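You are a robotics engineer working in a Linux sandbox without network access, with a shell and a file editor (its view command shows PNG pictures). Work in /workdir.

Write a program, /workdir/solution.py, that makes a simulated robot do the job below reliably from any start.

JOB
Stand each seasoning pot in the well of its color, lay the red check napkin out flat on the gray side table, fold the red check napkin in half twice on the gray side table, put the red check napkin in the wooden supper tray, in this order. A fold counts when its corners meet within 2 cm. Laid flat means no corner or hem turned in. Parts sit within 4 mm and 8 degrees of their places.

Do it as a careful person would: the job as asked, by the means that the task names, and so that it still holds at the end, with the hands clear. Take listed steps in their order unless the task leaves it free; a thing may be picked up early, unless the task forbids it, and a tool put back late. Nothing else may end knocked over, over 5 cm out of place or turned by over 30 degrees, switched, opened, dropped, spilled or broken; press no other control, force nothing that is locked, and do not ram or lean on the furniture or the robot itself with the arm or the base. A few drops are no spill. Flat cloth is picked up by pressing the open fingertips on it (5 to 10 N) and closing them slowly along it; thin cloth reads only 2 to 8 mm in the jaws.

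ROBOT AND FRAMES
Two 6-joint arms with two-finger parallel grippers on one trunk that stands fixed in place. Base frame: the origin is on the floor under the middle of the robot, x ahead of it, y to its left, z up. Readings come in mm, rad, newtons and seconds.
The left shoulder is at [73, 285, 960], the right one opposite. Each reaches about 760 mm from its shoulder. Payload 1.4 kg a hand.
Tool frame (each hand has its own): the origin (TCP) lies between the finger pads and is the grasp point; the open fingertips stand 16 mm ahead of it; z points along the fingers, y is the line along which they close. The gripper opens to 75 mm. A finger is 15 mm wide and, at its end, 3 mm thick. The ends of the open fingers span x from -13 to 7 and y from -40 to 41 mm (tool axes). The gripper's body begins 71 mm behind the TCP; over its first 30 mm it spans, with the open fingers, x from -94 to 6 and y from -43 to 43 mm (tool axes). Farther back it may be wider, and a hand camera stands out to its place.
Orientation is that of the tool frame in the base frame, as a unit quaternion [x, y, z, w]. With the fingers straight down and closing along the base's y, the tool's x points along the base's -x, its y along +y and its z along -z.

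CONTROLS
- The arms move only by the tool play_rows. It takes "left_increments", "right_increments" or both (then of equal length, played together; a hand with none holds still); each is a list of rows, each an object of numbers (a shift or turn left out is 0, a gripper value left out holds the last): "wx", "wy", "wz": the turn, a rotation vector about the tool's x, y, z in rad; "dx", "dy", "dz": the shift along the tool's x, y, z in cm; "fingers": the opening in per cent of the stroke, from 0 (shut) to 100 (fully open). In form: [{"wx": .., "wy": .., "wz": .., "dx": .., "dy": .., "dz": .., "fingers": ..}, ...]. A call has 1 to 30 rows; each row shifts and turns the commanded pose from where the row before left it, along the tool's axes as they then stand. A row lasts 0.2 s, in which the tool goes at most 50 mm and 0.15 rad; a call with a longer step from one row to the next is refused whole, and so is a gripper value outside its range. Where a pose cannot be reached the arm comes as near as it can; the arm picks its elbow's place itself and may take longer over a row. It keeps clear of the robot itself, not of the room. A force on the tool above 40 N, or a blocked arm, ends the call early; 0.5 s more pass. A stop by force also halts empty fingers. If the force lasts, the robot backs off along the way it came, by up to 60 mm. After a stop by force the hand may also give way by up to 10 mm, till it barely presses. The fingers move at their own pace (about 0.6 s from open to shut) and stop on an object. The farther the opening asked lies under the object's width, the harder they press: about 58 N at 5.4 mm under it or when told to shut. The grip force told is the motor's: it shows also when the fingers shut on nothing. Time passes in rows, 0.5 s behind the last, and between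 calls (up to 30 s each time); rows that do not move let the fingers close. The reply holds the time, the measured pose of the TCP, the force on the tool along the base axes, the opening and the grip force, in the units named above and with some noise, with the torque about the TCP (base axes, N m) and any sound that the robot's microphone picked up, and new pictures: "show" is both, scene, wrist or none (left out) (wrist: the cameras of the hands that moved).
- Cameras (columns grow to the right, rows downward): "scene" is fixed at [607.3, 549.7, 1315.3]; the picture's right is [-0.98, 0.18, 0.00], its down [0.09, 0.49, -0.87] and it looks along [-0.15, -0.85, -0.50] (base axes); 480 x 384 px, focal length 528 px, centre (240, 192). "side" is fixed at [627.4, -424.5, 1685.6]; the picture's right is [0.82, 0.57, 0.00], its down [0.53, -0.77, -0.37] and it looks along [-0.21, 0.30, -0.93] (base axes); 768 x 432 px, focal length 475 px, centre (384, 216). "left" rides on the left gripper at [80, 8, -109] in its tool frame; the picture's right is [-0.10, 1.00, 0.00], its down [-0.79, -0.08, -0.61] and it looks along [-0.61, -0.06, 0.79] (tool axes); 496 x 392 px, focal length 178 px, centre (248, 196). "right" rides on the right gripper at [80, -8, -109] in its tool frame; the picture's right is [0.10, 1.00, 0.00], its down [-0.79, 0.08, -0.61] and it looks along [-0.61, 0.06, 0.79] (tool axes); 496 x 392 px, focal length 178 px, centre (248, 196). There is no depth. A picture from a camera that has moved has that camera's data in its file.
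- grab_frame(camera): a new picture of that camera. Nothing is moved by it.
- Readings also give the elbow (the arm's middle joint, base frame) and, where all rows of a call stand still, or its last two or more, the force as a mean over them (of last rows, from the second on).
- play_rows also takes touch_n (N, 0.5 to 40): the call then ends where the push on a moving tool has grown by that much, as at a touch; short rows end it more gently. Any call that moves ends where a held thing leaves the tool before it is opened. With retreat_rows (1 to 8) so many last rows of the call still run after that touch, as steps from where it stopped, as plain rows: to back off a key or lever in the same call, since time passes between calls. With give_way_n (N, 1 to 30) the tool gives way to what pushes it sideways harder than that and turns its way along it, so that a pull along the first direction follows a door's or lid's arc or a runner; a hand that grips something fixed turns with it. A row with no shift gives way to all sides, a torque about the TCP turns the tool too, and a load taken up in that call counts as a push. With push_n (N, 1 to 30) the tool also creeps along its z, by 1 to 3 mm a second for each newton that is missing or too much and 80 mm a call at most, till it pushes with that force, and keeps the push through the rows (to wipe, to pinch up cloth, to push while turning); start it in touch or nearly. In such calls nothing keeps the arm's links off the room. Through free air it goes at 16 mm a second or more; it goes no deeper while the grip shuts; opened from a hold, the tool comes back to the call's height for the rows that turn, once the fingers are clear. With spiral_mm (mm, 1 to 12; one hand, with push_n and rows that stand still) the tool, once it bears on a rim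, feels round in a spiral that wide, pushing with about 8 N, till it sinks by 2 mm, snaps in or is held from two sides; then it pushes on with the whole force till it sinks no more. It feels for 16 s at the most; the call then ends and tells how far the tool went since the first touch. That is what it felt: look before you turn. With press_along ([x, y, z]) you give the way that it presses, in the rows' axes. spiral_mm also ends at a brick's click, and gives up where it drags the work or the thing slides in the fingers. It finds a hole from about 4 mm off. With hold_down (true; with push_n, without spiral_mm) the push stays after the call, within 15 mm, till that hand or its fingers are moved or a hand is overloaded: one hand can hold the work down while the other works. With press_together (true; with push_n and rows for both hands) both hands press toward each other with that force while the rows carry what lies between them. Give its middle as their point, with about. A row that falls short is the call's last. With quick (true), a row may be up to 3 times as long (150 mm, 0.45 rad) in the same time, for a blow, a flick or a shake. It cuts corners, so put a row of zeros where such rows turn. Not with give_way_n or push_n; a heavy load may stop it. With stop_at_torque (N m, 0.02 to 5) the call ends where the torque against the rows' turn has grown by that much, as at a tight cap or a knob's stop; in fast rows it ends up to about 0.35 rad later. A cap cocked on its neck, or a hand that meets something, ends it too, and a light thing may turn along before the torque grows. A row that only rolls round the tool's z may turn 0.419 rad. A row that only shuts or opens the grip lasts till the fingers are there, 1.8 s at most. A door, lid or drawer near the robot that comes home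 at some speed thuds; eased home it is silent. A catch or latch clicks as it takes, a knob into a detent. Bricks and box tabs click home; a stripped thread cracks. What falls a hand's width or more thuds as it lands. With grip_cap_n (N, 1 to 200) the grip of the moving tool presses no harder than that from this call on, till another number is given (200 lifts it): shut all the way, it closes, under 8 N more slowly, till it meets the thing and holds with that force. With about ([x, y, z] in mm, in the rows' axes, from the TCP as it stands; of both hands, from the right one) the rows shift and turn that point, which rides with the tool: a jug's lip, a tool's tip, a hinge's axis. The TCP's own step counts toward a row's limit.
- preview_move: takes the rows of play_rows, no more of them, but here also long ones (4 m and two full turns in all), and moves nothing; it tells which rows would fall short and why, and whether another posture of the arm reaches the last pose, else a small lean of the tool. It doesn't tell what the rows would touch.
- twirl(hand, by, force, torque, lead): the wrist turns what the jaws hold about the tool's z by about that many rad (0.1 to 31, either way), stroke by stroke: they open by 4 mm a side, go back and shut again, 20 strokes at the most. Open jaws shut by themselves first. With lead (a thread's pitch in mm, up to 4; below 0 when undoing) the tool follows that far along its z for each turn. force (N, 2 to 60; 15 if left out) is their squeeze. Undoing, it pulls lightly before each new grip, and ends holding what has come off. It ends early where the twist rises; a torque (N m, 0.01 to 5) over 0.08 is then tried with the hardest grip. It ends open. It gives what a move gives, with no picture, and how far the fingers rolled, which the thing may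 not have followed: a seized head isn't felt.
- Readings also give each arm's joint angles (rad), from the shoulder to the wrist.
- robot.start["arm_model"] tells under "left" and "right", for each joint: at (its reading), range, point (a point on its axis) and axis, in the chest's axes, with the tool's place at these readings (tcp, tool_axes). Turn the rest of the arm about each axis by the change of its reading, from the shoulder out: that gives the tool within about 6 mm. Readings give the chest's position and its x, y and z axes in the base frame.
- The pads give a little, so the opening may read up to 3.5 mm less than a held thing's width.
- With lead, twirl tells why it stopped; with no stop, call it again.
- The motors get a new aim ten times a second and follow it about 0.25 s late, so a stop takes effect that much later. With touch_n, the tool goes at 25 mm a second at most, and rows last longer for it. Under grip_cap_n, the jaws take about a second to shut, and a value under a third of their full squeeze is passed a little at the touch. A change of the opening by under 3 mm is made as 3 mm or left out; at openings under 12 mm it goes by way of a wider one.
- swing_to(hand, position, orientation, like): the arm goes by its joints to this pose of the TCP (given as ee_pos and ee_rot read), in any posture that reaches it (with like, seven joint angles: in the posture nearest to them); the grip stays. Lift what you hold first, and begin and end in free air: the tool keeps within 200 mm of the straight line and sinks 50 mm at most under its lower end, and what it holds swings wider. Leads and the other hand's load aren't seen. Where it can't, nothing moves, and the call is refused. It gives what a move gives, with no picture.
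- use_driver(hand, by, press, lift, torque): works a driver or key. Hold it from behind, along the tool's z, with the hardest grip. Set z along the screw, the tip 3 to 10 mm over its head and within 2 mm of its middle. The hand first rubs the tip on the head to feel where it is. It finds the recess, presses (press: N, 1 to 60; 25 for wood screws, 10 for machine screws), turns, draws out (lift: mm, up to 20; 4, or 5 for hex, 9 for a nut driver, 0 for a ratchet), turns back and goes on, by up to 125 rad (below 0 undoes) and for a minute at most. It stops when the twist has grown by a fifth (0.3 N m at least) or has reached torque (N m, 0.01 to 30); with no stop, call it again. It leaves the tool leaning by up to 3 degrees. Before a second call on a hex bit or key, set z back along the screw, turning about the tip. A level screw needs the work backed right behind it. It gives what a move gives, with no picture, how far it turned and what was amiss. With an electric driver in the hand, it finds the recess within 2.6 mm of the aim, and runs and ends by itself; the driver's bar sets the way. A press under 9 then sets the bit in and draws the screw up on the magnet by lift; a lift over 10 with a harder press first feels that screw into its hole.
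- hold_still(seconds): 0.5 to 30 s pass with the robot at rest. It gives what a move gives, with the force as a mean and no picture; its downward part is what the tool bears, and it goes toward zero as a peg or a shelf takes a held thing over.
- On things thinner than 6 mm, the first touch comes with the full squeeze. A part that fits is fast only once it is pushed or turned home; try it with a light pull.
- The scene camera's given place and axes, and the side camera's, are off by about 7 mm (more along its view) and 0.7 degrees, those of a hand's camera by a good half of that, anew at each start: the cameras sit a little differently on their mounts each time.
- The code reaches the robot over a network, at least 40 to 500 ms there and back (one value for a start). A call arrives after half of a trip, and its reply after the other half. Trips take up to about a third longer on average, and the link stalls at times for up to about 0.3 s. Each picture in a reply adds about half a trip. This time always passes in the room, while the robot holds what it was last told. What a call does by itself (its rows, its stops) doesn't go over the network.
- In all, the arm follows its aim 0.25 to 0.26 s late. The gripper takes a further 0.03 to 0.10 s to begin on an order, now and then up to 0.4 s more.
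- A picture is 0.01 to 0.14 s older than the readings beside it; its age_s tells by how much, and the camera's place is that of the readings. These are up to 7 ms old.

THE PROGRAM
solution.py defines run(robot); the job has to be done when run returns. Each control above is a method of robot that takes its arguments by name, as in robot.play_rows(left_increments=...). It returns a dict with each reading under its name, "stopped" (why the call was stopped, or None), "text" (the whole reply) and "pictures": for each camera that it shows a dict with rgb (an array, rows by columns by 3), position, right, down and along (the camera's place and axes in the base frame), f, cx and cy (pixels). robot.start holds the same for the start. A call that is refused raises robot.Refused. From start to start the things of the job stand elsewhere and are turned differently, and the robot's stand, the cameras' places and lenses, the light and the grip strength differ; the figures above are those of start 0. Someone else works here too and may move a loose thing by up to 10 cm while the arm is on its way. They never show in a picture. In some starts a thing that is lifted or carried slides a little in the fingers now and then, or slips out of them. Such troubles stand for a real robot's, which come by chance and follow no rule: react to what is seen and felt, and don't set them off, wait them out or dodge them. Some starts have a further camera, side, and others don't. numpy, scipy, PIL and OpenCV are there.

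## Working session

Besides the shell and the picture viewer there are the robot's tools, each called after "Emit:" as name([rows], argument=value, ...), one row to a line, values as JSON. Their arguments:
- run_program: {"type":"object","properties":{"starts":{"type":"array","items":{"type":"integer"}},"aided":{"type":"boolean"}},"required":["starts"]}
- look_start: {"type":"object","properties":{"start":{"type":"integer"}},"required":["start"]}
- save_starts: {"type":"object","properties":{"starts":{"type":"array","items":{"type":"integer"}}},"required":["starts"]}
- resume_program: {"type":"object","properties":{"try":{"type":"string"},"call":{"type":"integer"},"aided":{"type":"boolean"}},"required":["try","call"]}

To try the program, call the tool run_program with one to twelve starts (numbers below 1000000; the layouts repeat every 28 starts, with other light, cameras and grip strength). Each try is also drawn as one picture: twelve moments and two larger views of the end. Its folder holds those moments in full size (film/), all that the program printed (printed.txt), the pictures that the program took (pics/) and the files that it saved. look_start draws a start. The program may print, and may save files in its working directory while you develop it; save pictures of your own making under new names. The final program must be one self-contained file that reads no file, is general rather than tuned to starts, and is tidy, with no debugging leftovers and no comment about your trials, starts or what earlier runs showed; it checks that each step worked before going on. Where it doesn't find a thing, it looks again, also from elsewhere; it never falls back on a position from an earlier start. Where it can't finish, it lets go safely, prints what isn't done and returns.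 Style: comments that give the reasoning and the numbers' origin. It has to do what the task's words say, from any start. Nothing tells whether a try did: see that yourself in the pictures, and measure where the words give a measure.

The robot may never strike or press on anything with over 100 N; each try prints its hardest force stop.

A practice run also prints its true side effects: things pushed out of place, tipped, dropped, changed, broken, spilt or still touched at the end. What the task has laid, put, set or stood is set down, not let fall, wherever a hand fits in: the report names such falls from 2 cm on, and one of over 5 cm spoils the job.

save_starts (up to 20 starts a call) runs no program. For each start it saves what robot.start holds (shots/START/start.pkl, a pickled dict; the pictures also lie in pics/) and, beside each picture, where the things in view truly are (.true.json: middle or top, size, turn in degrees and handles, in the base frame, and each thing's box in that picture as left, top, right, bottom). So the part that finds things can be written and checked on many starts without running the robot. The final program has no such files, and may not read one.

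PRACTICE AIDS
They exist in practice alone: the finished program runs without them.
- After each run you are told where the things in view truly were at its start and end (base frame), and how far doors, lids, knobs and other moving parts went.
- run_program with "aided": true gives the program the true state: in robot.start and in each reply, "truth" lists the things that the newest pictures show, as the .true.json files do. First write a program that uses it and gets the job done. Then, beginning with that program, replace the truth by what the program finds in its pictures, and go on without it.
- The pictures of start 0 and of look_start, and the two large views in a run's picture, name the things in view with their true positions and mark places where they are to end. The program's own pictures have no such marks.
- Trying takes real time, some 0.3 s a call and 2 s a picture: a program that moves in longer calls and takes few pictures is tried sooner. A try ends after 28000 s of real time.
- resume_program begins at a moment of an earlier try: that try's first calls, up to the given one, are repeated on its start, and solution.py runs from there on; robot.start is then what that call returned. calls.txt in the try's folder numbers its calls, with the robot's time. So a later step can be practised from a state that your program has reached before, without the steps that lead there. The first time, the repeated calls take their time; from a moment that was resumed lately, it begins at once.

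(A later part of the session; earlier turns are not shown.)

```bash
cd /workdir && cat src/75_spread.py src/80_fold.py
```

```text
# ------------------------------------------------------- spreading the napkin
FREE_MIDDLES = (313, 335, 352)   # y of the napkin's middle: between the tray and the neighbours, or more to the left
HANG_Z = 1040.0           # the napkin's length over the table
LEAST_SPAN = 85.0         # between two pinches, which only hands that lean apart can manage
CORNER_INSET = 55.0       # a pinch nearer to a corner leaves it curled
STROKE = 62.0             # the cloth in a pinch's ridge, and on from there towards the corner
# The ways of the fingertips (x, height) that lay a hanging napkin down. Held by a hem, it is drawn over
# the table's edge, which irons it. A heap is laid towards the robot, so that what hung free lies beyond.
HEM_LAYING = ((-262, 297), (-258, 215), (-228, 140), (-170, 80), (-100, 42), (-35, 20), (10, 12), (34, 6))
HEAP_LAYING = ((50, 297), (60, 215), (15, 175), (-60, 125), (-125, 60), (-170, 12))
# The same for a hem that is held by its faces, with the fingers' tilt.
FLIPPING = ((-256, 60, -15), (-262, 180, -5), (-266, 297, 0), (-264, 215, 0), (-228, 140, 5), (-170, 80, 15), (-100, 42, 25),
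            (-35, 20, 30), (5, 12, 30), (24, 6, 30))


def survey_cloth(rig):
    """These views cover the free table from both sides, without the hand in the way."""
    views = []
    rig.park_both()
    rig.grip({hand: 75 for hand in SIDE})
    for hand, tour in (("left", [(-20, 410, -15)]), ("right", [(-150, 300, 5), (-40, 280, 10), (70, 320, 15)])):
        poses = [rig.vantage(hand, place(rig.room, [x, y, TABLE_Z]), 960, heading, 0) for x, y, heading in tour]
        views += [rig.look_from(hand, pose) for pose in poses if pose]
        rig.park(hand)
    return Sight(views, place(rig.room, [-310, 100, 0]), place(rig.room, [WALLS[0], 520, 0]), CLOTH_Z - 1)


class Hold:
    """Two points to pinch, on the napkin's side `out`."""

    def __init__(self, merit, points, out, on_hem):
        self.merit, self.out, self.on_hem = merit, unit(at(out, 0)), on_hem
        self.points = [at(point, CLOTH_Z) for point in points]
        self.middle = np.mean(self.points, 0)
        self.wide = on_hem and np.linalg.norm(points[1] - points[0]) > 160


class Hem:
    """A piece of hem that lies in the open on the napkin's side `out`, as far as it can be followed. For both of
    its ends, `corners` tells whether a corner belongs there, `whole` whether that shows, and `ends` how far along it lies."""

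    def __init__(self, sight, patch, k):
        junctions = patch.hems[k]
        self.sight, self.out = sight, unit(np.mean([STEPS[k] @ patch.nodes[index][1] for index in junctions], 0))
        self.along = np.array([-self.out[1], self.out[0]])
        line = [patch.nodes[index][0] for index in junctions]
        (self.ends, self.hidden), (self.corners, self.whole) = np.zeros((2, 2)), np.zeros((2, 2), bool)
        for i, sign in enumerate((-1, 1)):
            step, side = STEPS[(k + sign) % 4], patch.hems[(k + sign) % 4]
            last = max(junctions, key=lambda index: step @ index)
            missing = step @ np.subtract(side[0], last) if len(side) > 1 else -1
            self.corners[i] = 0 <= missing < 5
            if self.corners[i]:
                self.ends[i] = sign * patch.nodes[last][0] @ self.along + CHECK * (1 + missing)
                self.whole[i] = all(patch.shows(sight, last + (missing + 0.5) * step + STEPS[k] / 2, way) for way in (step, STEPS[k]))
                self.hidden[i] = CHECK * missing * (not self.whole[i])
            else:
                line += list(sight.outline(patch.nodes[last][0] + CHECK * self.out, sign * self.along, self.out) - CHECK * self.out)
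                self.ends[i] = max(sign * self.along @ point for point in line)
        self.line = np.array(sorted(line, key=lambda point: point @ self.along))
        self.complete = self.corners.all() and patch.steps_across(STEPS[k - 1]) == CHECKS - 2
        self.merit = (60 + 7 * len(junctions) + self.spans(CORNER_INSET).sum() + 29 * (self.corners + 0.7 * self.whole).sum()
                      + self.complete * (40 + 40 * self.whole.sum()))
        if len(patch.hems[k - 2]) > 7 and patch.steps_across(STEPS[k]) < CHECKS - 2:
            self.merit -= 70   # this hem or the opposite one is a fold
        # A short straight edge without a corner may as well be a fold.
        self.sure = self.corners.any() or len(junctions) >= 10

    def spans(self, inset):
        """How far along the hem the hands go, if they keep `inset` from its corners."""
        spans = self.ends - np.where(self.corners, inset, 12)
        if not self.corners.all():
            spans -= ~self.corners * max(spans.sum() - (CHECK * CHECKS - 2 * np.mean(inset)), 0) / (~self.corners).sum()
        return spans

    def points(self, spans, depth):
        return np.array([s * self.along + (np.interp(s, self.line @ self.along, self.line @ self.out) + CHECK - depth) * self.out
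                         for s in spans * [-1, 1]])

    def hold(self):
        spans = self.spans(CORNER_INSET)
        spans += self.corners * np.clip(135 - spans.sum(), 0, 12)
        return Hold(self.merit, self.points(spans, CHECK), self.out, True)

    def abreast(self, depth):
        """A point for each hand, this deep in from the hem, when that faces the robot."""
        return dict(zip(SIDE, (at(point, CLOTH_Z) for point in self.points(self.spans(INSET + self.hidden), depth))))

    def onward(self, rig, points, push):
        return carrying(rig, on_line(rig, points, push), FLIPPING[:4]) + carrying(rig, on_line(rig, points, 0), FLIPPING[4:])

    def carry(self, rig, way):
        """Lift the napkin until it hangs before the table, and lay it down the other way up."""
        follow(rig, way[:3], step=20)
        DEBUG_LOOK(rig, 'taut')
        follow(rig, way[3:], step=15)
        DEBUG_LOOK(rig, 'low')


def hems(sight):
    """The hems in all views together and in each of them."""
    found = [Hem(part, patch, k) for part in [sight] + sight.parts for patch in part.patches for k in range(4) if len(patch.hems[k]) > 1]
    return [hem for hem in found if hem.sure]


def heap_holds(rig, sight, inset):
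    """Holds on any two ends of whatever lies there."""
    cloth = footprint(rig, sight)
    ends = [cloth[abs(s - s.max() + inset) < 19].mean(0) for s in circle(16) @ cloth.T]
    for i, j in zip(*np.triu_indices(16, 4)):
        across = np.cross(UP, at(ends[j] - ends[i], 0))
        if j - i <= 12 and np.linalg.norm(across) > LEAST_SPAN and abs(unit(across)[0]) > 0.5:
            out = (ends[i] + ends[j]) / 2 - cloth.mean(0)
            yield Hold(0.5 * np.linalg.norm(across), (ends[i], ends[j]), out, False)


def pair(middle, line, width, **options):
    """A station with both hands on a level line of this bearing, from the right hand to the left one."""
    return Station({hand: middle + SIDE[hand] * width / 2 * towards(line) for hand in SIDE},
                   rot_z(np.radians(line - 90)), **options)


class Spreading:
    """Lifting the napkin by a hold, stretching it, and laying it down with its middle at `y`."""

    def __init__(self, rig, hold, sight):
        self.rig, self.hold, self.sight, self.y, self.way = rig, hold, sight, None, None
        self.care = 1 if hold.on_hem else 0.03
        self.across = 90 + np.degrees(rig.room[2])
        left = np.cross(UP, hold.out) if hold.on_hem else towards(self.across)
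        self.tips = dict(zip(SIDE, sorted(hold.points, key=lambda point: -point @ left)))

    def hanging(self, width):
        return pair(place(self.rig.room, [-110, self.y, HANG_Z]), self.across, width, care=0.4 * self.care)

    def lifting(self, tips):
        """The napkin is peeled off the table before it is turned, since dragging it sideways would roll it up."""
        middle, chord = (tips["left"] + tips["right"]) / 2, tips["left"] - tips["right"]
        line, width, top = bearing(chord), np.linalg.norm(chord), self.hanging(0).tips["left"]
        peel = -self.hold.out if self.hold.on_hem else (top - middle) / 100
        points = [at(middle + back * peel, z) for back, z in ((0, 810), (20, 890), (45, 965), (70, HANG_Z))]
        turned = [pair(point, line, width, care=0.4 * self.care) for point in points]
        turned += [pair(points[-1] + s * (top - points[-1]), line + s * wrap(self.across - line), width, care=0.4 * self.care)
                   for s in (1 / 3, 2 / 3)]
        return turned + [self.hanging(width)]

    def laying(self, width):
        strokes = {hand: SIDE[hand] * STROKE * towards(self.across) for hand in SIDE}
        return [pair(place(self.rig.room, [x, self.y, CLOTH_Z + z]), self.across, width, care=self.care * (0.4 + ramp(z, 200, 50)),
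                     strokes=strokes if z < 8 and self.hold.wide else ())
                for x, z in (HEM_LAYING if self.hold.on_hem else HEAP_LAYING)]

    def plan(self):
        """Plan the whole way, and return its cost."""
        chord, plans = self.tips["left"] - self.tips["right"], [(BARRED, None, None)]
        if (abs(wrap(self.across - bearing(chord))) > 105 or np.linalg.norm(chord) < LEAST_SPAN   # the arms cannot cross
                or len(on_table(self.rig, np.array(self.hold.points)[:, :2])) < 2):
            return BARRED
        for self.y in FREE_MIDDLES:
            plan = plan_way(self.rig, taking(self.tips, rot_z(np.radians(bearing(chord) - 90)), self.care) + self.lifting(self.tips)
                            + self.laying(np.linalg.norm(chord)), PINCH_OPENING)
            plans += [(*plan, self.y)] if plan else []
            if plan and plan[0] < 70:
                break
        cost, self.way, self.y = min(plans, key=lambda plan: plan[0])
        return cost

    def pull_taut(self):
        """Move the hands apart until they lag, which they do by 1 mm for each newton. Returns their span."""
        rig, width = self.rig, span(self.rig)
        while width < 330 and width - span(rig) < 7 and all(holds_cloth(rig, hand) for hand in SIDE):
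            width += 12
            plan = plan_way(rig, [self.hanging(width)], 10, held=True)
            if not plan:
                break
            follow(rig, plan[1], step=12)
        LOG('   taut', round(width), round(span(rig)), rig.opening('left'), rig.opening('right'))
        return span(rig) - 3

    def run(self):
        """False if the napkin could not be taken by this hold."""
        rig, hold = self.rig, self.hold
        LOG('OP', 'wide' if hold.wide else 'hem' if hold.on_hem else 'heap', round(bearing(hold.out)), round(hold.merit), self.y, [within(rig.room, p)[:2].round().tolist() for p in hold.points])
        tips = take(rig, self.way[:2], self.sight if hold.on_hem else None, -8 * hold.on_hem * hold.out)
        if not tips:
            return False
        up = self.lifting(tips)
        way = held_way(rig, up + self.laying(np.linalg.norm(tips["left"] - tips["right"])), PINCH_OPENING)
        if not way:
            let_go(rig, SIDE)
            return False
        follow(rig, way[:len(up)], step=25)
        width = self.pull_taut()
        DEBUG_LOOK(rig, 'taut')
        shake(rig)
        DEBUG_LOOK(rig, 'shaken')
        if not all(holds_cloth(rig, hand) for hand in SIDE):
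            raise Trouble("the napkin has slipped")
        downs = (held_way(rig, self.laying(narrower), PINCH_OPENING) for narrower in np.arange(width, 70, -25))
        follow(rig, next(filter(None, downs), way[len(up):]), step=15)
        DEBUG_LOOK(rig, 'low')
        if hold.wide:
            # One hand smooths its corner while the other one holds the hem.
            unpinch(rig, "right", -STROKE * towards(self.across))
            press_cloth(rig, ["right"], [{}] * 3, 10, hold_down=True)
            unpinch(rig, "left", STROKE * towards(self.across))
            withdraw(rig, SIDE)
        else:
            let_go(rig, SIDE)
        return True


def shake(rig):
    """Layers that cling to each other come apart when they are whipped to and fro."""
    swings = [40 * ahead(rig) - 20 * UP, -40 * ahead(rig)] * 4 + [np.zeros(3)]
    paths = {hand: [(rig.goal(hand)[0] + swing, rig.goal(hand)[1]) for swing in swings] for hand in SIDE}
    if all(rig.slack(hand, pose) > 0.03 for hand in SIDE for pose in paths[hand]):
        rig.play({hand: increments([rig.command[hand]] + [rig.told(hand, pose) for pose in paths[hand]]) + [{}] * 4 for hand in SIDE}, quick=True)
    else: LOG('   no shake')


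def span(rig):
    return np.linalg.norm(tip(rig, "left") - tip(rig, "right"))


class Spreader:
    """Opens the napkin step by step, and keeps in mind what the earlier steps have shown."""

    def __init__(self, rig):
        self.rig = rig
        self.missed = []            # the middles of holds that could not be taken
        self.most, self.whim, self.slides = 0, 0, 0

    def options(self, sight):
        """Merit, middle and move for the best holds, the best first. When those have not helped, chance gets a say."""
        rig, count = self.rig, len(sight.patches[0].nodes) if sight.patches else 0
        if not self.slides:
            self.whim = 0 if count > self.most + 10 or not self.most else min(self.whim + 15, 70)
        self.most = max(self.most, count, 1)
        moves = [(hold.merit, hold, Spreading(rig, hold, sight)) for hold in heap_holds(rig, sight, 31 + 6 * min(len(self.missed), 3))]
        for hem in hems(sight):
            hold = hem.hold()
            # Hands take the napkin's sides only at full stretch and twisted.
            moves.append((hem.merit - 100 * ramp(hem.out[0], 0.5, 0.1), hold, Spreading(rig, hold, sight)))
            if hem.spans(INSET + hem.hidden).sum() > 110 and hem.out[0] < 0.45 and self.slides < 3:
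                moves.append((hem.merit + 20 + 70 * hem.complete, hold, Scooping(rig, hem)))
        # Several views may show the same hem, which shall not get several chances.
        luck = (not self.slides) * self.whim * rig.dice.normal(0, [1, 1, 0])
        options = [(merit + luck @ hold.out + rig.dice.normal(0, self.whim / 5), hold.middle, move) for merit, hold, move in moves
                   if all(np.linalg.norm(hold.middle - other) > 18 for other in self.missed)]
        return sorted(options, key=lambda option: -option[0])[:30]

    def step(self, sight):
        options, best = self.options(sight), (-np.inf, None, None)
        for merit, middle, move in options:
            cost = move.plan() if merit - 10 > best[0] else BARRED
            if cost < BARRED and merit - 0.6 * cost > best[0]:
                best = merit - 0.6 * cost, middle, move
        _, middle, move = best
        LOG('   options', [(round(m), type(h).__name__[:2], round(bearing(h.piece.out if type(h) is Scooping else h.hold.out))) for m, _, h in options[:7]], 'best', round(max(best[0], -999)), 'whim', self.whim)
        self.slides = self.slides + 1 if isinstance(move, Scooping) and not move.scooping else 0
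        if not move:
            LOG('OP fetch')
            self.missed = []
            fetch(self.rig, sight)
        elif move.run():
            self.missed = []
        else:
            LOG('OP miss')
            self.missed.append(middle)


def fetch(rig, sight):
    """Draw the napkin, by its leading part, to where both hands reach it."""
    cloth = footprint(rig, sight)
    shift = place(rig.room, [-110, FREE_MIDDLES[0], 0]) - at(cloth.mean(0), 0)
    point = at(cloth[cloth @ shift[:2] >= np.percentile(cloth @ shift[:2], 40)].mean(0), CLOTH_Z)
    ends = [point + 60 * UP, point + shift + 60 * UP, point + shift + 25 * unit(shift) + 15 * UP]
    way = cheapest(plan_way(rig, taking({hand: point}, np.eye(3), 0.02) + [Station({hand: end}, np.eye(3), 0.02) for end in ends],
                            PINCH_OPENING) for hand in SIDE)
    if not way or not take(rig, way[:1]):
        return False
    follow(rig, way[1:])
    let_go(rig, way[0])
    return True


def set_down(rig):
    """After any trouble with the napkin: bring it down on the free table with one hand, and park both."""
    holding = [hand for hand in SIDE if holds_cloth(rig, hand)]
    for hand in SIDE:
        if hand not in holding[-1:]:
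            let_go(rig, [hand])
            rig.park(hand)
    for hand in holding[-1:]:
        start, end = tip(rig, hand), place(rig.room, [-130, FREE_MIDDLES[0] + 60 * SIDE[hand], CLOTH_Z + 15])
        points = [at(start, max(start[2], 900)), at(end + [120, 0, 0], max(start[2], 900)), end + [70, 0, 90], end]
        way = held_way(rig, [Station({hand: point}, np.eye(3), 0.02) for point in points], PINCH_OPENING)
        if not way:
            raise Trouble("there is no way to set the napkin down")
        follow(rig, way)
        let_go(rig, [hand])
        rig.park(hand)


# --------------------------------------------------------- folding the napkin
# The ways of the fingertips (x, height, tilt of the fingers towards the robot). Going up, they draw the
# far end within reach. Going down, x counts from that end, and the last stretch is steep, so that
# the lower half is not dragged along.
FOLD_RISE = ((-256, 60, -15), (-260, 158, -5), (-232, 138, 0))
FOLD_DESCENT = ((-100, 88, 15), (-60, 52, 28), (-40, 26, 35), (-35, 6, 35))
FAR_END = -88.0
# In the second fold the inner layer has the shorter way round the crease, and gains 11 mm on the outer one.
# The first fold leaves that layer half of this behind, which is to its right.
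FOLD_AIMS = {1: (2.0, -5.0), 2: (-3.0, 0.0)}
STRIP_MIDDLE = (-112, 340)


class Sheet:
    """The upper layer of the flat or once folded napkin, when it lies lengthwise to the robot."""

    def __init__(self, sight):
        self.sight, self.patch = sight, sight.patches[0]
        (self.middle, self.left), (_, self.ahead) = self.patch.frame(90), self.patch.frame(0)
        self.half_width = self.patch.steps_across(self.left) / 2 + 1

    def abreast(self, depth):
        """A point for each hand, this deep in from the near end."""
        return {hand: at(self.patch.around(self.middle + (depth / CHECK - CHECKS / 2) * self.ahead
                                           + sign * (self.half_width - INSET / CHECK) * self.left)[0], CLOTH_Z)
                for hand, sign in SIDE.items()}

    def onward(self, rig, points, push):
        return carrying(rig, on_line(rig, points, push), FOLD_RISE) + carrying(rig, on_line(rig, points, FAR_END), FOLD_DESCENT)

    def far_end(self, rig):
        """Where each hand has to go to meet the far end. Each looks for itself, which cancels most of its errors."""
        ends, tips = self.abreast(CHECK * CHECKS), on_line(rig, {hand: tip(rig, hand) for hand in SIDE}, FAR_END)
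        for hand in SIDE:
            shift, misfit = self.sight.shift_in(rig.look(hand), ends[hand], tips[hand] - ends[hand], 28)
            LOG('   far', hand, within(rig.room, ends[hand] + shift), misfit)
            ends[hand] = ends[hand] + shift if misfit < 0.2 else tips[hand]
        # The hands keep their distance.
        aside = np.mean([within(rig.room, ends[hand])[1] - within(rig.room, tips[hand])[1] for hand in SIDE])
        aim = at(FOLD_AIMS[1 if self.half_width > 7 else 2], 0)
        return {hand: place(rig.room, aim + [within(rig.room, ends[hand])[0], within(rig.room, tips[hand])[1] + aside, CLOTH_Z])
                for hand in SIDE}

    def carry(self, rig, way):
        """Carry the near end over to the far one."""
        follow(rig, way[:len(FOLD_RISE)], step=12)
        DEBUG_SYM(rig, 'apex')
        way = held_way(rig, carrying(rig, self.far_end(rig), FOLD_DESCENT), 20) or way[len(FOLD_RISE):]
        follow(rig, way[:-1], step=10)
        DEBUG_SYM(rig, 'over')
        errors = {hand: way[-2][hand][0] - rig.tool(hand)[0] for hand in SIDE}
        LOG('   errors', errors, [ANGLES(R) for p, R in way[-1].values()])
        follow(rig, [{hand: (p + errors[hand], R) for hand, (p, R) in way[-1].items()}], step=6)
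        DEBUG_SYM(rig, 'down')


def fold(rig, sight):
    """One step towards the next fold. False if it cannot be made."""
    scooping = Scooping(rig, Sheet(sight))
    return scooping.plan() < BARRED and scooping.run()


def swivel(rig, sight, lines, margin, turn, goal):
    """Slide the napkin by its ends in one of the directions `lines`. False if that is out of reach."""
    inner = on_table(rig, sight.xy[cv2.erode(sight.cloth, disc(int(margin * 4 / 3)), borderValue=0) > 0])
    pairs = [{hand: at(inner[(SIDE[hand] * inner @ towards(line)[:2]).argmax()], CLOTH_Z) for hand in SIDE}
             for line in lines if len(inner)]
    way = cheapest(slide_way(rig, pins, at(sight.points.mean(0), CLOTH_Z), turn, place(rig.room, at(goal, CLOTH_Z))) for pins in pairs)
    return way and slide(rig, way)


def turn_strip(rig, sight):
    """Bring the once folded napkin's length in line with the table's depth, by its leading corners."""
    patch = sight.patches[0]
    middle, left = patch.frame(90)
    lengthwise = left if patch.steps_across(left) > 13 else -patch.frame(0)[1]
    line = bearing(lengthwise @ patch.around(middle, 5)[1]) % 360
    LOG('OP turn', round(line))
    return swivel(rig, sight, [line + 45, line + 25], 34, 180 + np.degrees(rig.room[2]) - line, STRIP_MIDDLE)


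def turn_square(rig, sight, heading, turn, goal):
    """Turn the folded napkin under the open fingertips of one hand."""
    hand, centre, goal = "right", at(sight.points.mean(0), CLOTH_Z + 6), place(rig.room, at(goal, CLOTH_Z + 6))
    ways = [[tip_pose(centre + s * (goal - centre), aim(first + s * turn, lean)) for s in np.linspace(0, 1, 10)]
            for first in range(-150, 60, 10) for lean in (3, 10, 18)]
    way = max(ways, key=lambda way: min(min(rig.slack(hand, pose), rig.clearance(hand, pose) / 60, 0.4) for pose in way) + way[0][1][2, 2] * -1)
    LOG('OP spin', heading, turn, ANGLES(way[0][1]), min(rig.slack(hand, pose) for pose in way))
    rig.travel(hand, (way[0][0] + 70 * UP, way[0][1]), opening=72)
    touch(rig, hand, centre, way[0][1], 72, 5)
    sunk = way[0][0][2] - rig.tool(hand)[0][2] + 5
    rig.move({hand: [(way[0][0] + 12 * UP, way[0][1])]}, step=10)
    follow(rig, [{hand: (p - sunk * UP, R)} for p, R in way], step=9)
    withdraw(rig, [hand])
    return True


def crease_side(sight, heading):
    """The direction of the folded napkin's side that faces about towards `heading`."""
    middle, step = sight.patches[0].frame(heading)
    return unit(at(step @ sight.patches[0].around(middle, 3)[1], 0))


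def to_tray(rig, sight, out, bite=35.0):
    """Take the folded napkin by the middle of its last crease, which faces `out`, and draw it over the rim into the tray.
    It stays low, so that its layers keep their hold on each other."""
    hand, opening, centre = "right", bite + 10, at(sight.points.mean(0), CLOTH_Z + 1)
    start = centre + (sight.reach(centre, out) - bite + opening / 2) * out
    (x, y, _), first = within(rig.cal.tray, start), bearing(out) - np.degrees(rig.cal.tray[2])
    # Each step has x, y, height, the way that the crease faces and the fingers' tilt.
    steps = [(x + 10, y - 10, 12, first, 12), (BAY[0] - 15, 230, 12, -45, 25), (BAY[0] + 8, 195, 15, -70, 25)]
    steps += [(BAY[0] + more, y, z, -90, tilt) for more, y, z, tilt in
              ((8, 160, 22, 25), (5, 128, 34, 25), (0, 70, 34, 25), (0, 0, 26, 25), (0, -50, 18, 18), (0, -66, 12, 18))]
    stations = [Station({hand: place(rig.cal.tray, [x, y, CLOTH_Z + z])},
                        rot_z(np.radians(heading) + rig.cal.tray[2]) @ rot_y(np.radians(tilt)) @ rot_z(np.pi / 2), 5)
                for x, y, z, heading, tilt in steps]
    plan = plan_way(rig, [Station({hand: start}, rot_z(np.radians(bearing(out) + 90)), 100, {hand: 50 * UP})] + stations, opening)
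    LOG('OP tray', x, y, first, plan and (round(plan[0]), [ANGLES(p[hand][1]) for p in plan[1]]))
    if not plan:
        return False
    R = plan[1][0][hand][1]
    rig.travel(hand, tip_pose(start + 70 * UP, R), opening=opening)
    touch(rig, hand, start, R, opening, 6)
    work_fingers(rig, [hand], 0, 8, 6)
    LOG('   w', rig.opening(hand))
    DEBUG_SYM(rig, 'pinched')
    if holds_cloth(rig, hand):
        follow(rig, plan[1][1:], step=12)
    DEBUG_SYM(rig, 'in')
    let_go(rig, [hand], 24)
    return True
```

```bash
cd /workdir && cat src/10_geometry.py src/20_view.py
```

```text
import re

import cv2
import numpy as np
from scipy.spatial.transform import Rotation

# ---------------------------------------------------------------- dimensions
# All lengths are in mm. The sizes of the things were measured once, in pictures of them.
TABLE_Z = 740.0
TRAY_HALF = np.array([144.0, 114.0])   # outside; the wells are at the -x end
TRAY_RIM_Z, TRAY_FLOOR_Z, RING_Z = 764.0, 745.0, 762.0
BAY, BAY_HALF = np.array([27.0, 0, TRAY_FLOOR_Z]), np.array([109.0, 106.0])   # the compartment beside the wells
RING_RADIUS = 24.5
WELLS = np.array([[-111.2, (k - 1.5) * 54.33, RING_Z] for k in range(4)])
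POT_RADIUS, POT_HEIGHT = 17.0, 57.0
# The tray stands in a corner of the room. In its frame: the wall behind it (x), the wall to its
# right (y), and the front, right side and top of boxes round other people's things and their leaning
# card on the table's left.
WALLS = (164.0, -170.0)
NEIGHBOURS = ((-250, 513, 750), (-45, 522, 810), (-135, 598, 830), (-135, 690, 905), (50, 535, 1100))

# The arms, from robot.start["arm_model"]; its third joint is fixed and is left out.
SIDE = {"left": 1, "right": -1}
JOINT_MIN = np.array([-2.58, -1.535, 0.45, -1.535, 0.035, -2.059])   # 0.45: elbow nearly straight
JOINT_MAX = np.array([2.58, 2.059, 3.054, 1.535, 3.106, 2.059])
UPPER_ARM, FOREARM, WRIST_LINK = 264.0, np.array([245.0, 0, 60]), 74.0
WRIST_TO_TCP = np.array([-44.0, 0, -166.3])
DOWN = np.diag([-1.0, 1, -1])          # fingers straight down, closing along y
UP = np.array([0.0, 0, 1])
OTHER = {"left": "right", "right": "left"}
TRUNK_X, TRUNK_Z = 150.0, 1030.0       # a hand behind and below these meets the robot's trunk


class Trouble(Exception):
    """A step cannot be done as planned."""


# ------------------------------------------------------------------ geometry
def rot(v):
    return cv2.Rodrigues(np.asarray(v, float))[0]


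def rotvec(R):
    return Rotation.from_matrix(R).as_rotvec()


def rot_x(a):
    return rot([a, 0, 0])


def rot_y(a):
    return rot([0, a, 0])


def rot_z(a):
    return rot([0, 0, a])


def unit(v):
    v = np.asarray(v, float)
    return v / (np.linalg.norm(v, axis=-1, keepdims=True) + 1e-9)


def ramp(x, zero, one):
    return np.clip((x - zero) / (one - zero), 0, 1)


def at(xy, z):
    return np.array([xy[0], xy[1], z], float)


def wrap(degrees):
    return (degrees + 180) % 360 - 180


def towards(degrees):
    return np.array([np.cos(np.radians(degrees)), np.sin(np.radians(degrees)), 0])


def bearing(d):
    return np.degrees(np.arctan2(d[1], d[0]))


def aim(heading, lean=0.0):
    """Tool orientation with a level closing line: the fingers lean from straight down
    towards `heading` (both in degrees), and the camera is on the side they lean away from."""
    return rot_z(np.radians(heading)) @ rot_y(-np.radians(lean)) @ DOWN


def arm_base(hand):
    return np.array([60.0, 300.0 * SIDE[hand], 960.0])


def outward(hand, point):
    return unit(at(point - arm_base(hand), 0))


def forward(hand, q):
    """TCP position and orientation, and the places of shoulder, elbow and the two wrist joints."""
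    s = -SIDE[hand]
    R = rot_z(s * q[0])
    joints = [arm_base(hand) + 20 * R[:, 0]]
    for turn, link in ((q[1], UPPER_ARM * UP), (q[2] - np.pi / 2, FOREARM),
                       (q[3] - np.pi / 2, -WRIST_LINK * UP)):
        R = R @ rot_y(turn)
        joints.append(joints[-1] + R @ link)
    R = R @ rot_x(-s * (q[4] - np.pi / 2)) @ rot_z(-s * q[5])
    return joints[-1] + R @ WRIST_TO_TCP, R @ DOWN, np.array(joints)


def posture(hand, p, R):
    """Joint angles of the elbow-up posture, which are NaN where the arm is too short, and the
    places of the elbow and the two wrist joints. Here and below, poses may be stacked."""
    s = -SIDE[hand]
    M = R @ DOWN
    palm = p - M @ WRIST_TO_TCP
    x, y, z = np.moveaxis(palm - arm_base(hand), -1, 0)
    out = unit(np.stack([x, y, 0 * x], -1))
    along, across = (np.einsum("...i,...ij->j...", axis, M) for axis in (out, np.cross(UP, out)))
    pitch = np.arctan2(along[2], M[..., 2, 2])
    r, z = np.hypot(x, y) - 20 + WRIST_LINK * np.sin(pitch), z + WRIST_LINK * np.cos(pitch)
    a, b, c = UPPER_ARM, np.linalg.norm(FOREARM), np.hypot(r, z)
    shoulder = np.arctan2(r, z) - np.arccos(np.clip((a * a + c * c - b * b) / (2 * a * c), -1, 1))
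    elbow = np.arccos(np.clip((c * c - a * a - b * b) / (2 * a * b), -1, 1)) + np.arctan2(FOREARM[2], FOREARM[0])
    q = np.stack([s * np.arctan2(y, x), shoulder, elbow, pitch - shoulder - elbow + np.pi,
                  np.pi / 2 + s * np.arcsin(np.clip(across[2], -1, 1)), -s * np.arctan2(across[0], across[1])], -1)

    def link(length, angle):
        return length * (np.sin(angle)[..., None] * out + np.cos(angle)[..., None] * UP)

    places = arm_base(hand) + 20 * out + link(UPPER_ARM, shoulder), palm + link(WRIST_LINK, pitch), palm
    return np.where(((50 < c) & (c < a + b))[..., None], q, np.nan), places


def inverse(hand, p, R):
    q = posture(hand, p, R)[0]
    return None if np.isnan(q[0]) else q


HOME_JOINTS = inverse("right", np.array([290.0, -285, 980]), DOWN)


def between(a, b, t):
    """The pose at fraction t of the straight way from pose a to pose b."""
    return a[0] + t * (b[0] - a[0]), a[1] @ rot(t * rotvec(a[1].T @ b[1]))


def finger_hull(sign, opening):
    """Corners of one wedge-shaped finger in the tool frame."""
    half = opening / 2
    return np.array([[7, half, 16], [7, half + 3, 16], [-13, half, 16], [-13, half + 3, 16],
                     [7, half, -65], [7, half + 29, -58], [-94, half, -71],
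                     [-94, half + 7, -71]]) * [1, sign, 1]


HAND_BODY = np.array([[x, y, z] for x, z in ((-94, -68), (8, -68), (0, -130)) for y in (-56, 56)], float)


FINGER_POINTS = 32


def carried(pose, points):
    """Points of the tool frame in the base frame."""
    return pose[0][..., None, :] + points @ np.swapaxes(pose[1], -1, -2)


def hand_points(hand, pose, opening):
    """Points that outline the fingers (the first FINGER_POINTS their ends), the body, the camera and the wrist."""
    hulls = np.array([finger_hull(1, opening), finger_hull(-1, opening)])
    fingers = (hulls[:, :4] + np.linspace(0, 1, 9)[:, None, None, None] * (hulls[:, 4:] - hulls[:, :4])).reshape(-1, 3)
    rail = [[-96, y, -54] for y in (-45, -15, 15, 45)]
    camera = [[x, y + 8 * SIDE[hand], z] for x, z in ((70, -85), (108, -110), (85, -150)) for y in (-25, 0, 25)]
    # A motor stands out from the wrist by 95 mm, away from the shoulder.
    palm = pose[0] - pose[1] @ DOWN @ WRIST_TO_TCP
    out = unit((palm - arm_base(hand)) * [1, 1, 0])
    motor = [palm + x * out + y * np.cross(UP, out) for x, y in ((95, -30), (95, 30), (0, -45), (0, 45))]
    return np.concatenate([carried(pose, np.vstack([fingers, HAND_BODY, rail, camera])), np.stack(motor, -2)], -2)


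def arm_balls(hand, pose):
    """Balls (rows of x, y, z, radius) that enclose the fingers, the hand's body, its camera, the wrist
    and the forearm, with the margin that the robot itself keeps between its arms."""
    elbow, wrist, palm = posture(hand, *pose)[1]
    parts = np.array([[-3, 0, 0, 24], [-22, 0, -32, 44], [-66, 24, -78, 46], [-66, -24, -78, 46], [-20, 24, -85, 46],
                      [-20, -24, -85, 46], [-44, 0, -150, 58], [82, 8 * SIDE[hand], -115, 46]], float)
    motor = palm + 62 * unit((palm - arm_base(hand)) * [1, 1, 0])
    links = np.stack([motor] + [wrist + t * (elbow - wrist) for t in (0, 0.25, 0.5, 0.75, 1)], -2)
    centres = np.concatenate([carried(pose, parts[:, :3]), links], -2)
    return np.concatenate([centres, 0 * centres[..., :1] + np.r_[parts[:, 3], [46] * 6][:, None]], -1)


def gap_between(a, b):
    """The least gap between two sets of balls; leading axes are broadcast."""
    a, b = a[..., :, None, :], b[..., None, :, :]
    return (np.linalg.norm(a[..., :3] - b[..., :3], axis=-1) - a[..., 3] - b[..., 3]).min((-1, -2))


# ------------------------------------------------------------------ pictures
def sample(image, uv):
    """Bilinear look-up at picture points of any shape; zero outside the picture."""
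    flat = np.clip(np.asarray(uv, np.float32).reshape(-1, 2) - 0.5, -1e4, 1e4)
    padded = np.zeros((-(-max(len(flat), 1) // 1000) * 1000, 2), np.float32)
    padded[:len(flat)] = flat
    values = cv2.remap(image, padded.reshape(-1, 1000, 2), None, cv2.INTER_LINEAR)
    return values.reshape((-1,) + image.shape[2:])[:len(flat)].reshape(np.shape(uv)[:-1] + image.shape[2:])


def project(camera, points):
    p, R, f, centre = camera
    d = (np.asarray(points, float) - p) @ R
    return centre + f * d[..., :2] / np.maximum(d[..., 2:], 1e-3)


def chroma(image):
    """log(R/G) and log(G/B): colour that does not depend on how brightly a thing is lit."""
    log = np.log(np.maximum(image, 1))
    return log[..., 0] - log[..., 1], log[..., 1] - log[..., 2]


class View:
    """One picture, white-balanced, with the readings that belong to it."""

    def __init__(self, name, picture, reading):
        self.name = name
        image = picture["rgb"].astype(np.float32) + 4
        u, v = chroma(image)
        # The table and the walls are gray and fill most of every picture.
        gray = (abs(u) < 0.25) & (abs(v) < 0.25) & (image[..., 1] > 55)
        if gray.sum() > 500:
            image *= np.exp([-np.median(u[gray]), 0, np.median(v[gray])]).astype(np.float32)
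        self.image = image
        u, v = chroma(cv2.GaussianBlur(image, (0, 0), 0.7))
        # The tray's wood has u about 0.4 and v about 0.6; red things have v near 0.
        self.wood = (ramp(v, 0.22, 0.36) * ramp(u, 0.08, 0.2) * ramp(u - v, 0.3, 0.12)).astype(np.float32)
        axes = np.array([picture["right"], picture["down"], picture["along"]], float).T
        self.told = (np.array(picture["position"], float), Rotation.from_matrix(axes).as_matrix(),
                     picture["f"], np.array([picture["cx"], picture["cy"]]))
        self.camera = self.told
        self.free = np.ones(image.shape[:2], np.float32)
        if name in SIDE:
            self.joints = np.delete(reading[name + "_joint angles"], 2)
            self.read = read_pose(reading, name)
            self.tool = self.read
            self.opening = reading[name + "_gripper_width"]

    def project(self, points):
        return project(self.camera, points)

    def on_plane(self, uv, z):
        p, R, f, centre = self.camera
        uv = (np.asarray(uv, float) - centre) / f
        ray = np.concatenate([uv, np.ones(uv.shape[:-1] + (1,))], -1) @ R.T
        return p + ray * (z - p[2]) / np.minimum(ray[..., 2:], -1e-3)

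    def hide(self, points, margin=3):
        """Mark the outline of a convex body as not to be looked at."""
        p, R = self.camera[:2]
        if np.all((points - p) @ R[:, 2] > 5):
            hull = cv2.convexHull(np.clip(self.project(points), -5e3, 5e3).astype(np.int32))
            cv2.fillConvexPoly(self.free, hull, 0)
            cv2.polylines(self.free, [hull], True, 0, 2 * margin)

    def hide_hand(self, tool, opening, margin=3):
        p, R = tool
        for part in (finger_hull(1, opening), finger_hull(-1, opening), HAND_BODY):
            self.hide(p + part @ R.T, margin)

    def normals(self, points, tangents, inward):
        """Where edge points show, and the edges' normals in the picture, on the side of `inward`."""
        uv = self.project(points)
        t = unit(self.project(points + tangents) - uv)
        n = np.c_[-t[:, 1], t[:, 0]]
        return uv, n * np.sign(((self.project(points + inward) - uv) * n).sum(1))[:, None]

    def edges(self, inside, uv, n, reach):
        """Search along normals for the step from a region (`inside`, 0 to 1, behind the normal)
        to anything else. Returns the sub-pixel places and which were found."""
        s = np.arange(-reach - 2, reach + 2.01, 0.5)
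        line = uv[:, None] + s[None, :, None] * n[:, None]
        colour, region, free = sample(self.image, line), sample(inside, line), sample(self.free, line) > 0.99
        i = np.arange(4, len(s) - 4)
        step = np.linalg.norm(colour[:, i + 1] - colour[:, i - 1], axis=2) / (colour[:, i].mean(2) + 20)
        score = (step * np.maximum(region[:, i - 4], region[:, i - 3])
                 * (1 - np.minimum(region[:, i + 4], region[:, i + 3]))
                 * free[:, i - 4] * free[:, i + 4] * np.exp(-0.5 * (s[i] / reach) ** 2))
        k = i[score.argmax(1)]
        # The edge lies where the colour has gone half of the way from one side to the other.
        piece = colour[np.arange(len(uv))[:, None], k[:, None] + np.arange(-3, 4)]
        change = piece[:, -1] - piece[:, 0]
        gone = ((piece - piece[:, :1]) * change[:, None]).sum(2) / ((change ** 2).sum(1)[:, None] + 1e-6)
        offset = s[k] + 1.25 - 0.5 * np.clip(gone[:, 1:-1], 0, 1).sum(1)
        return uv + offset[:, None] * n, score.max(1) > 0.04


def read_pose(reading, hand):
    return np.array(reading[hand + "_ee_pos"], float), Rotation.from_quat(reading[hand + "_ee_rot"]).as_matrix()
```

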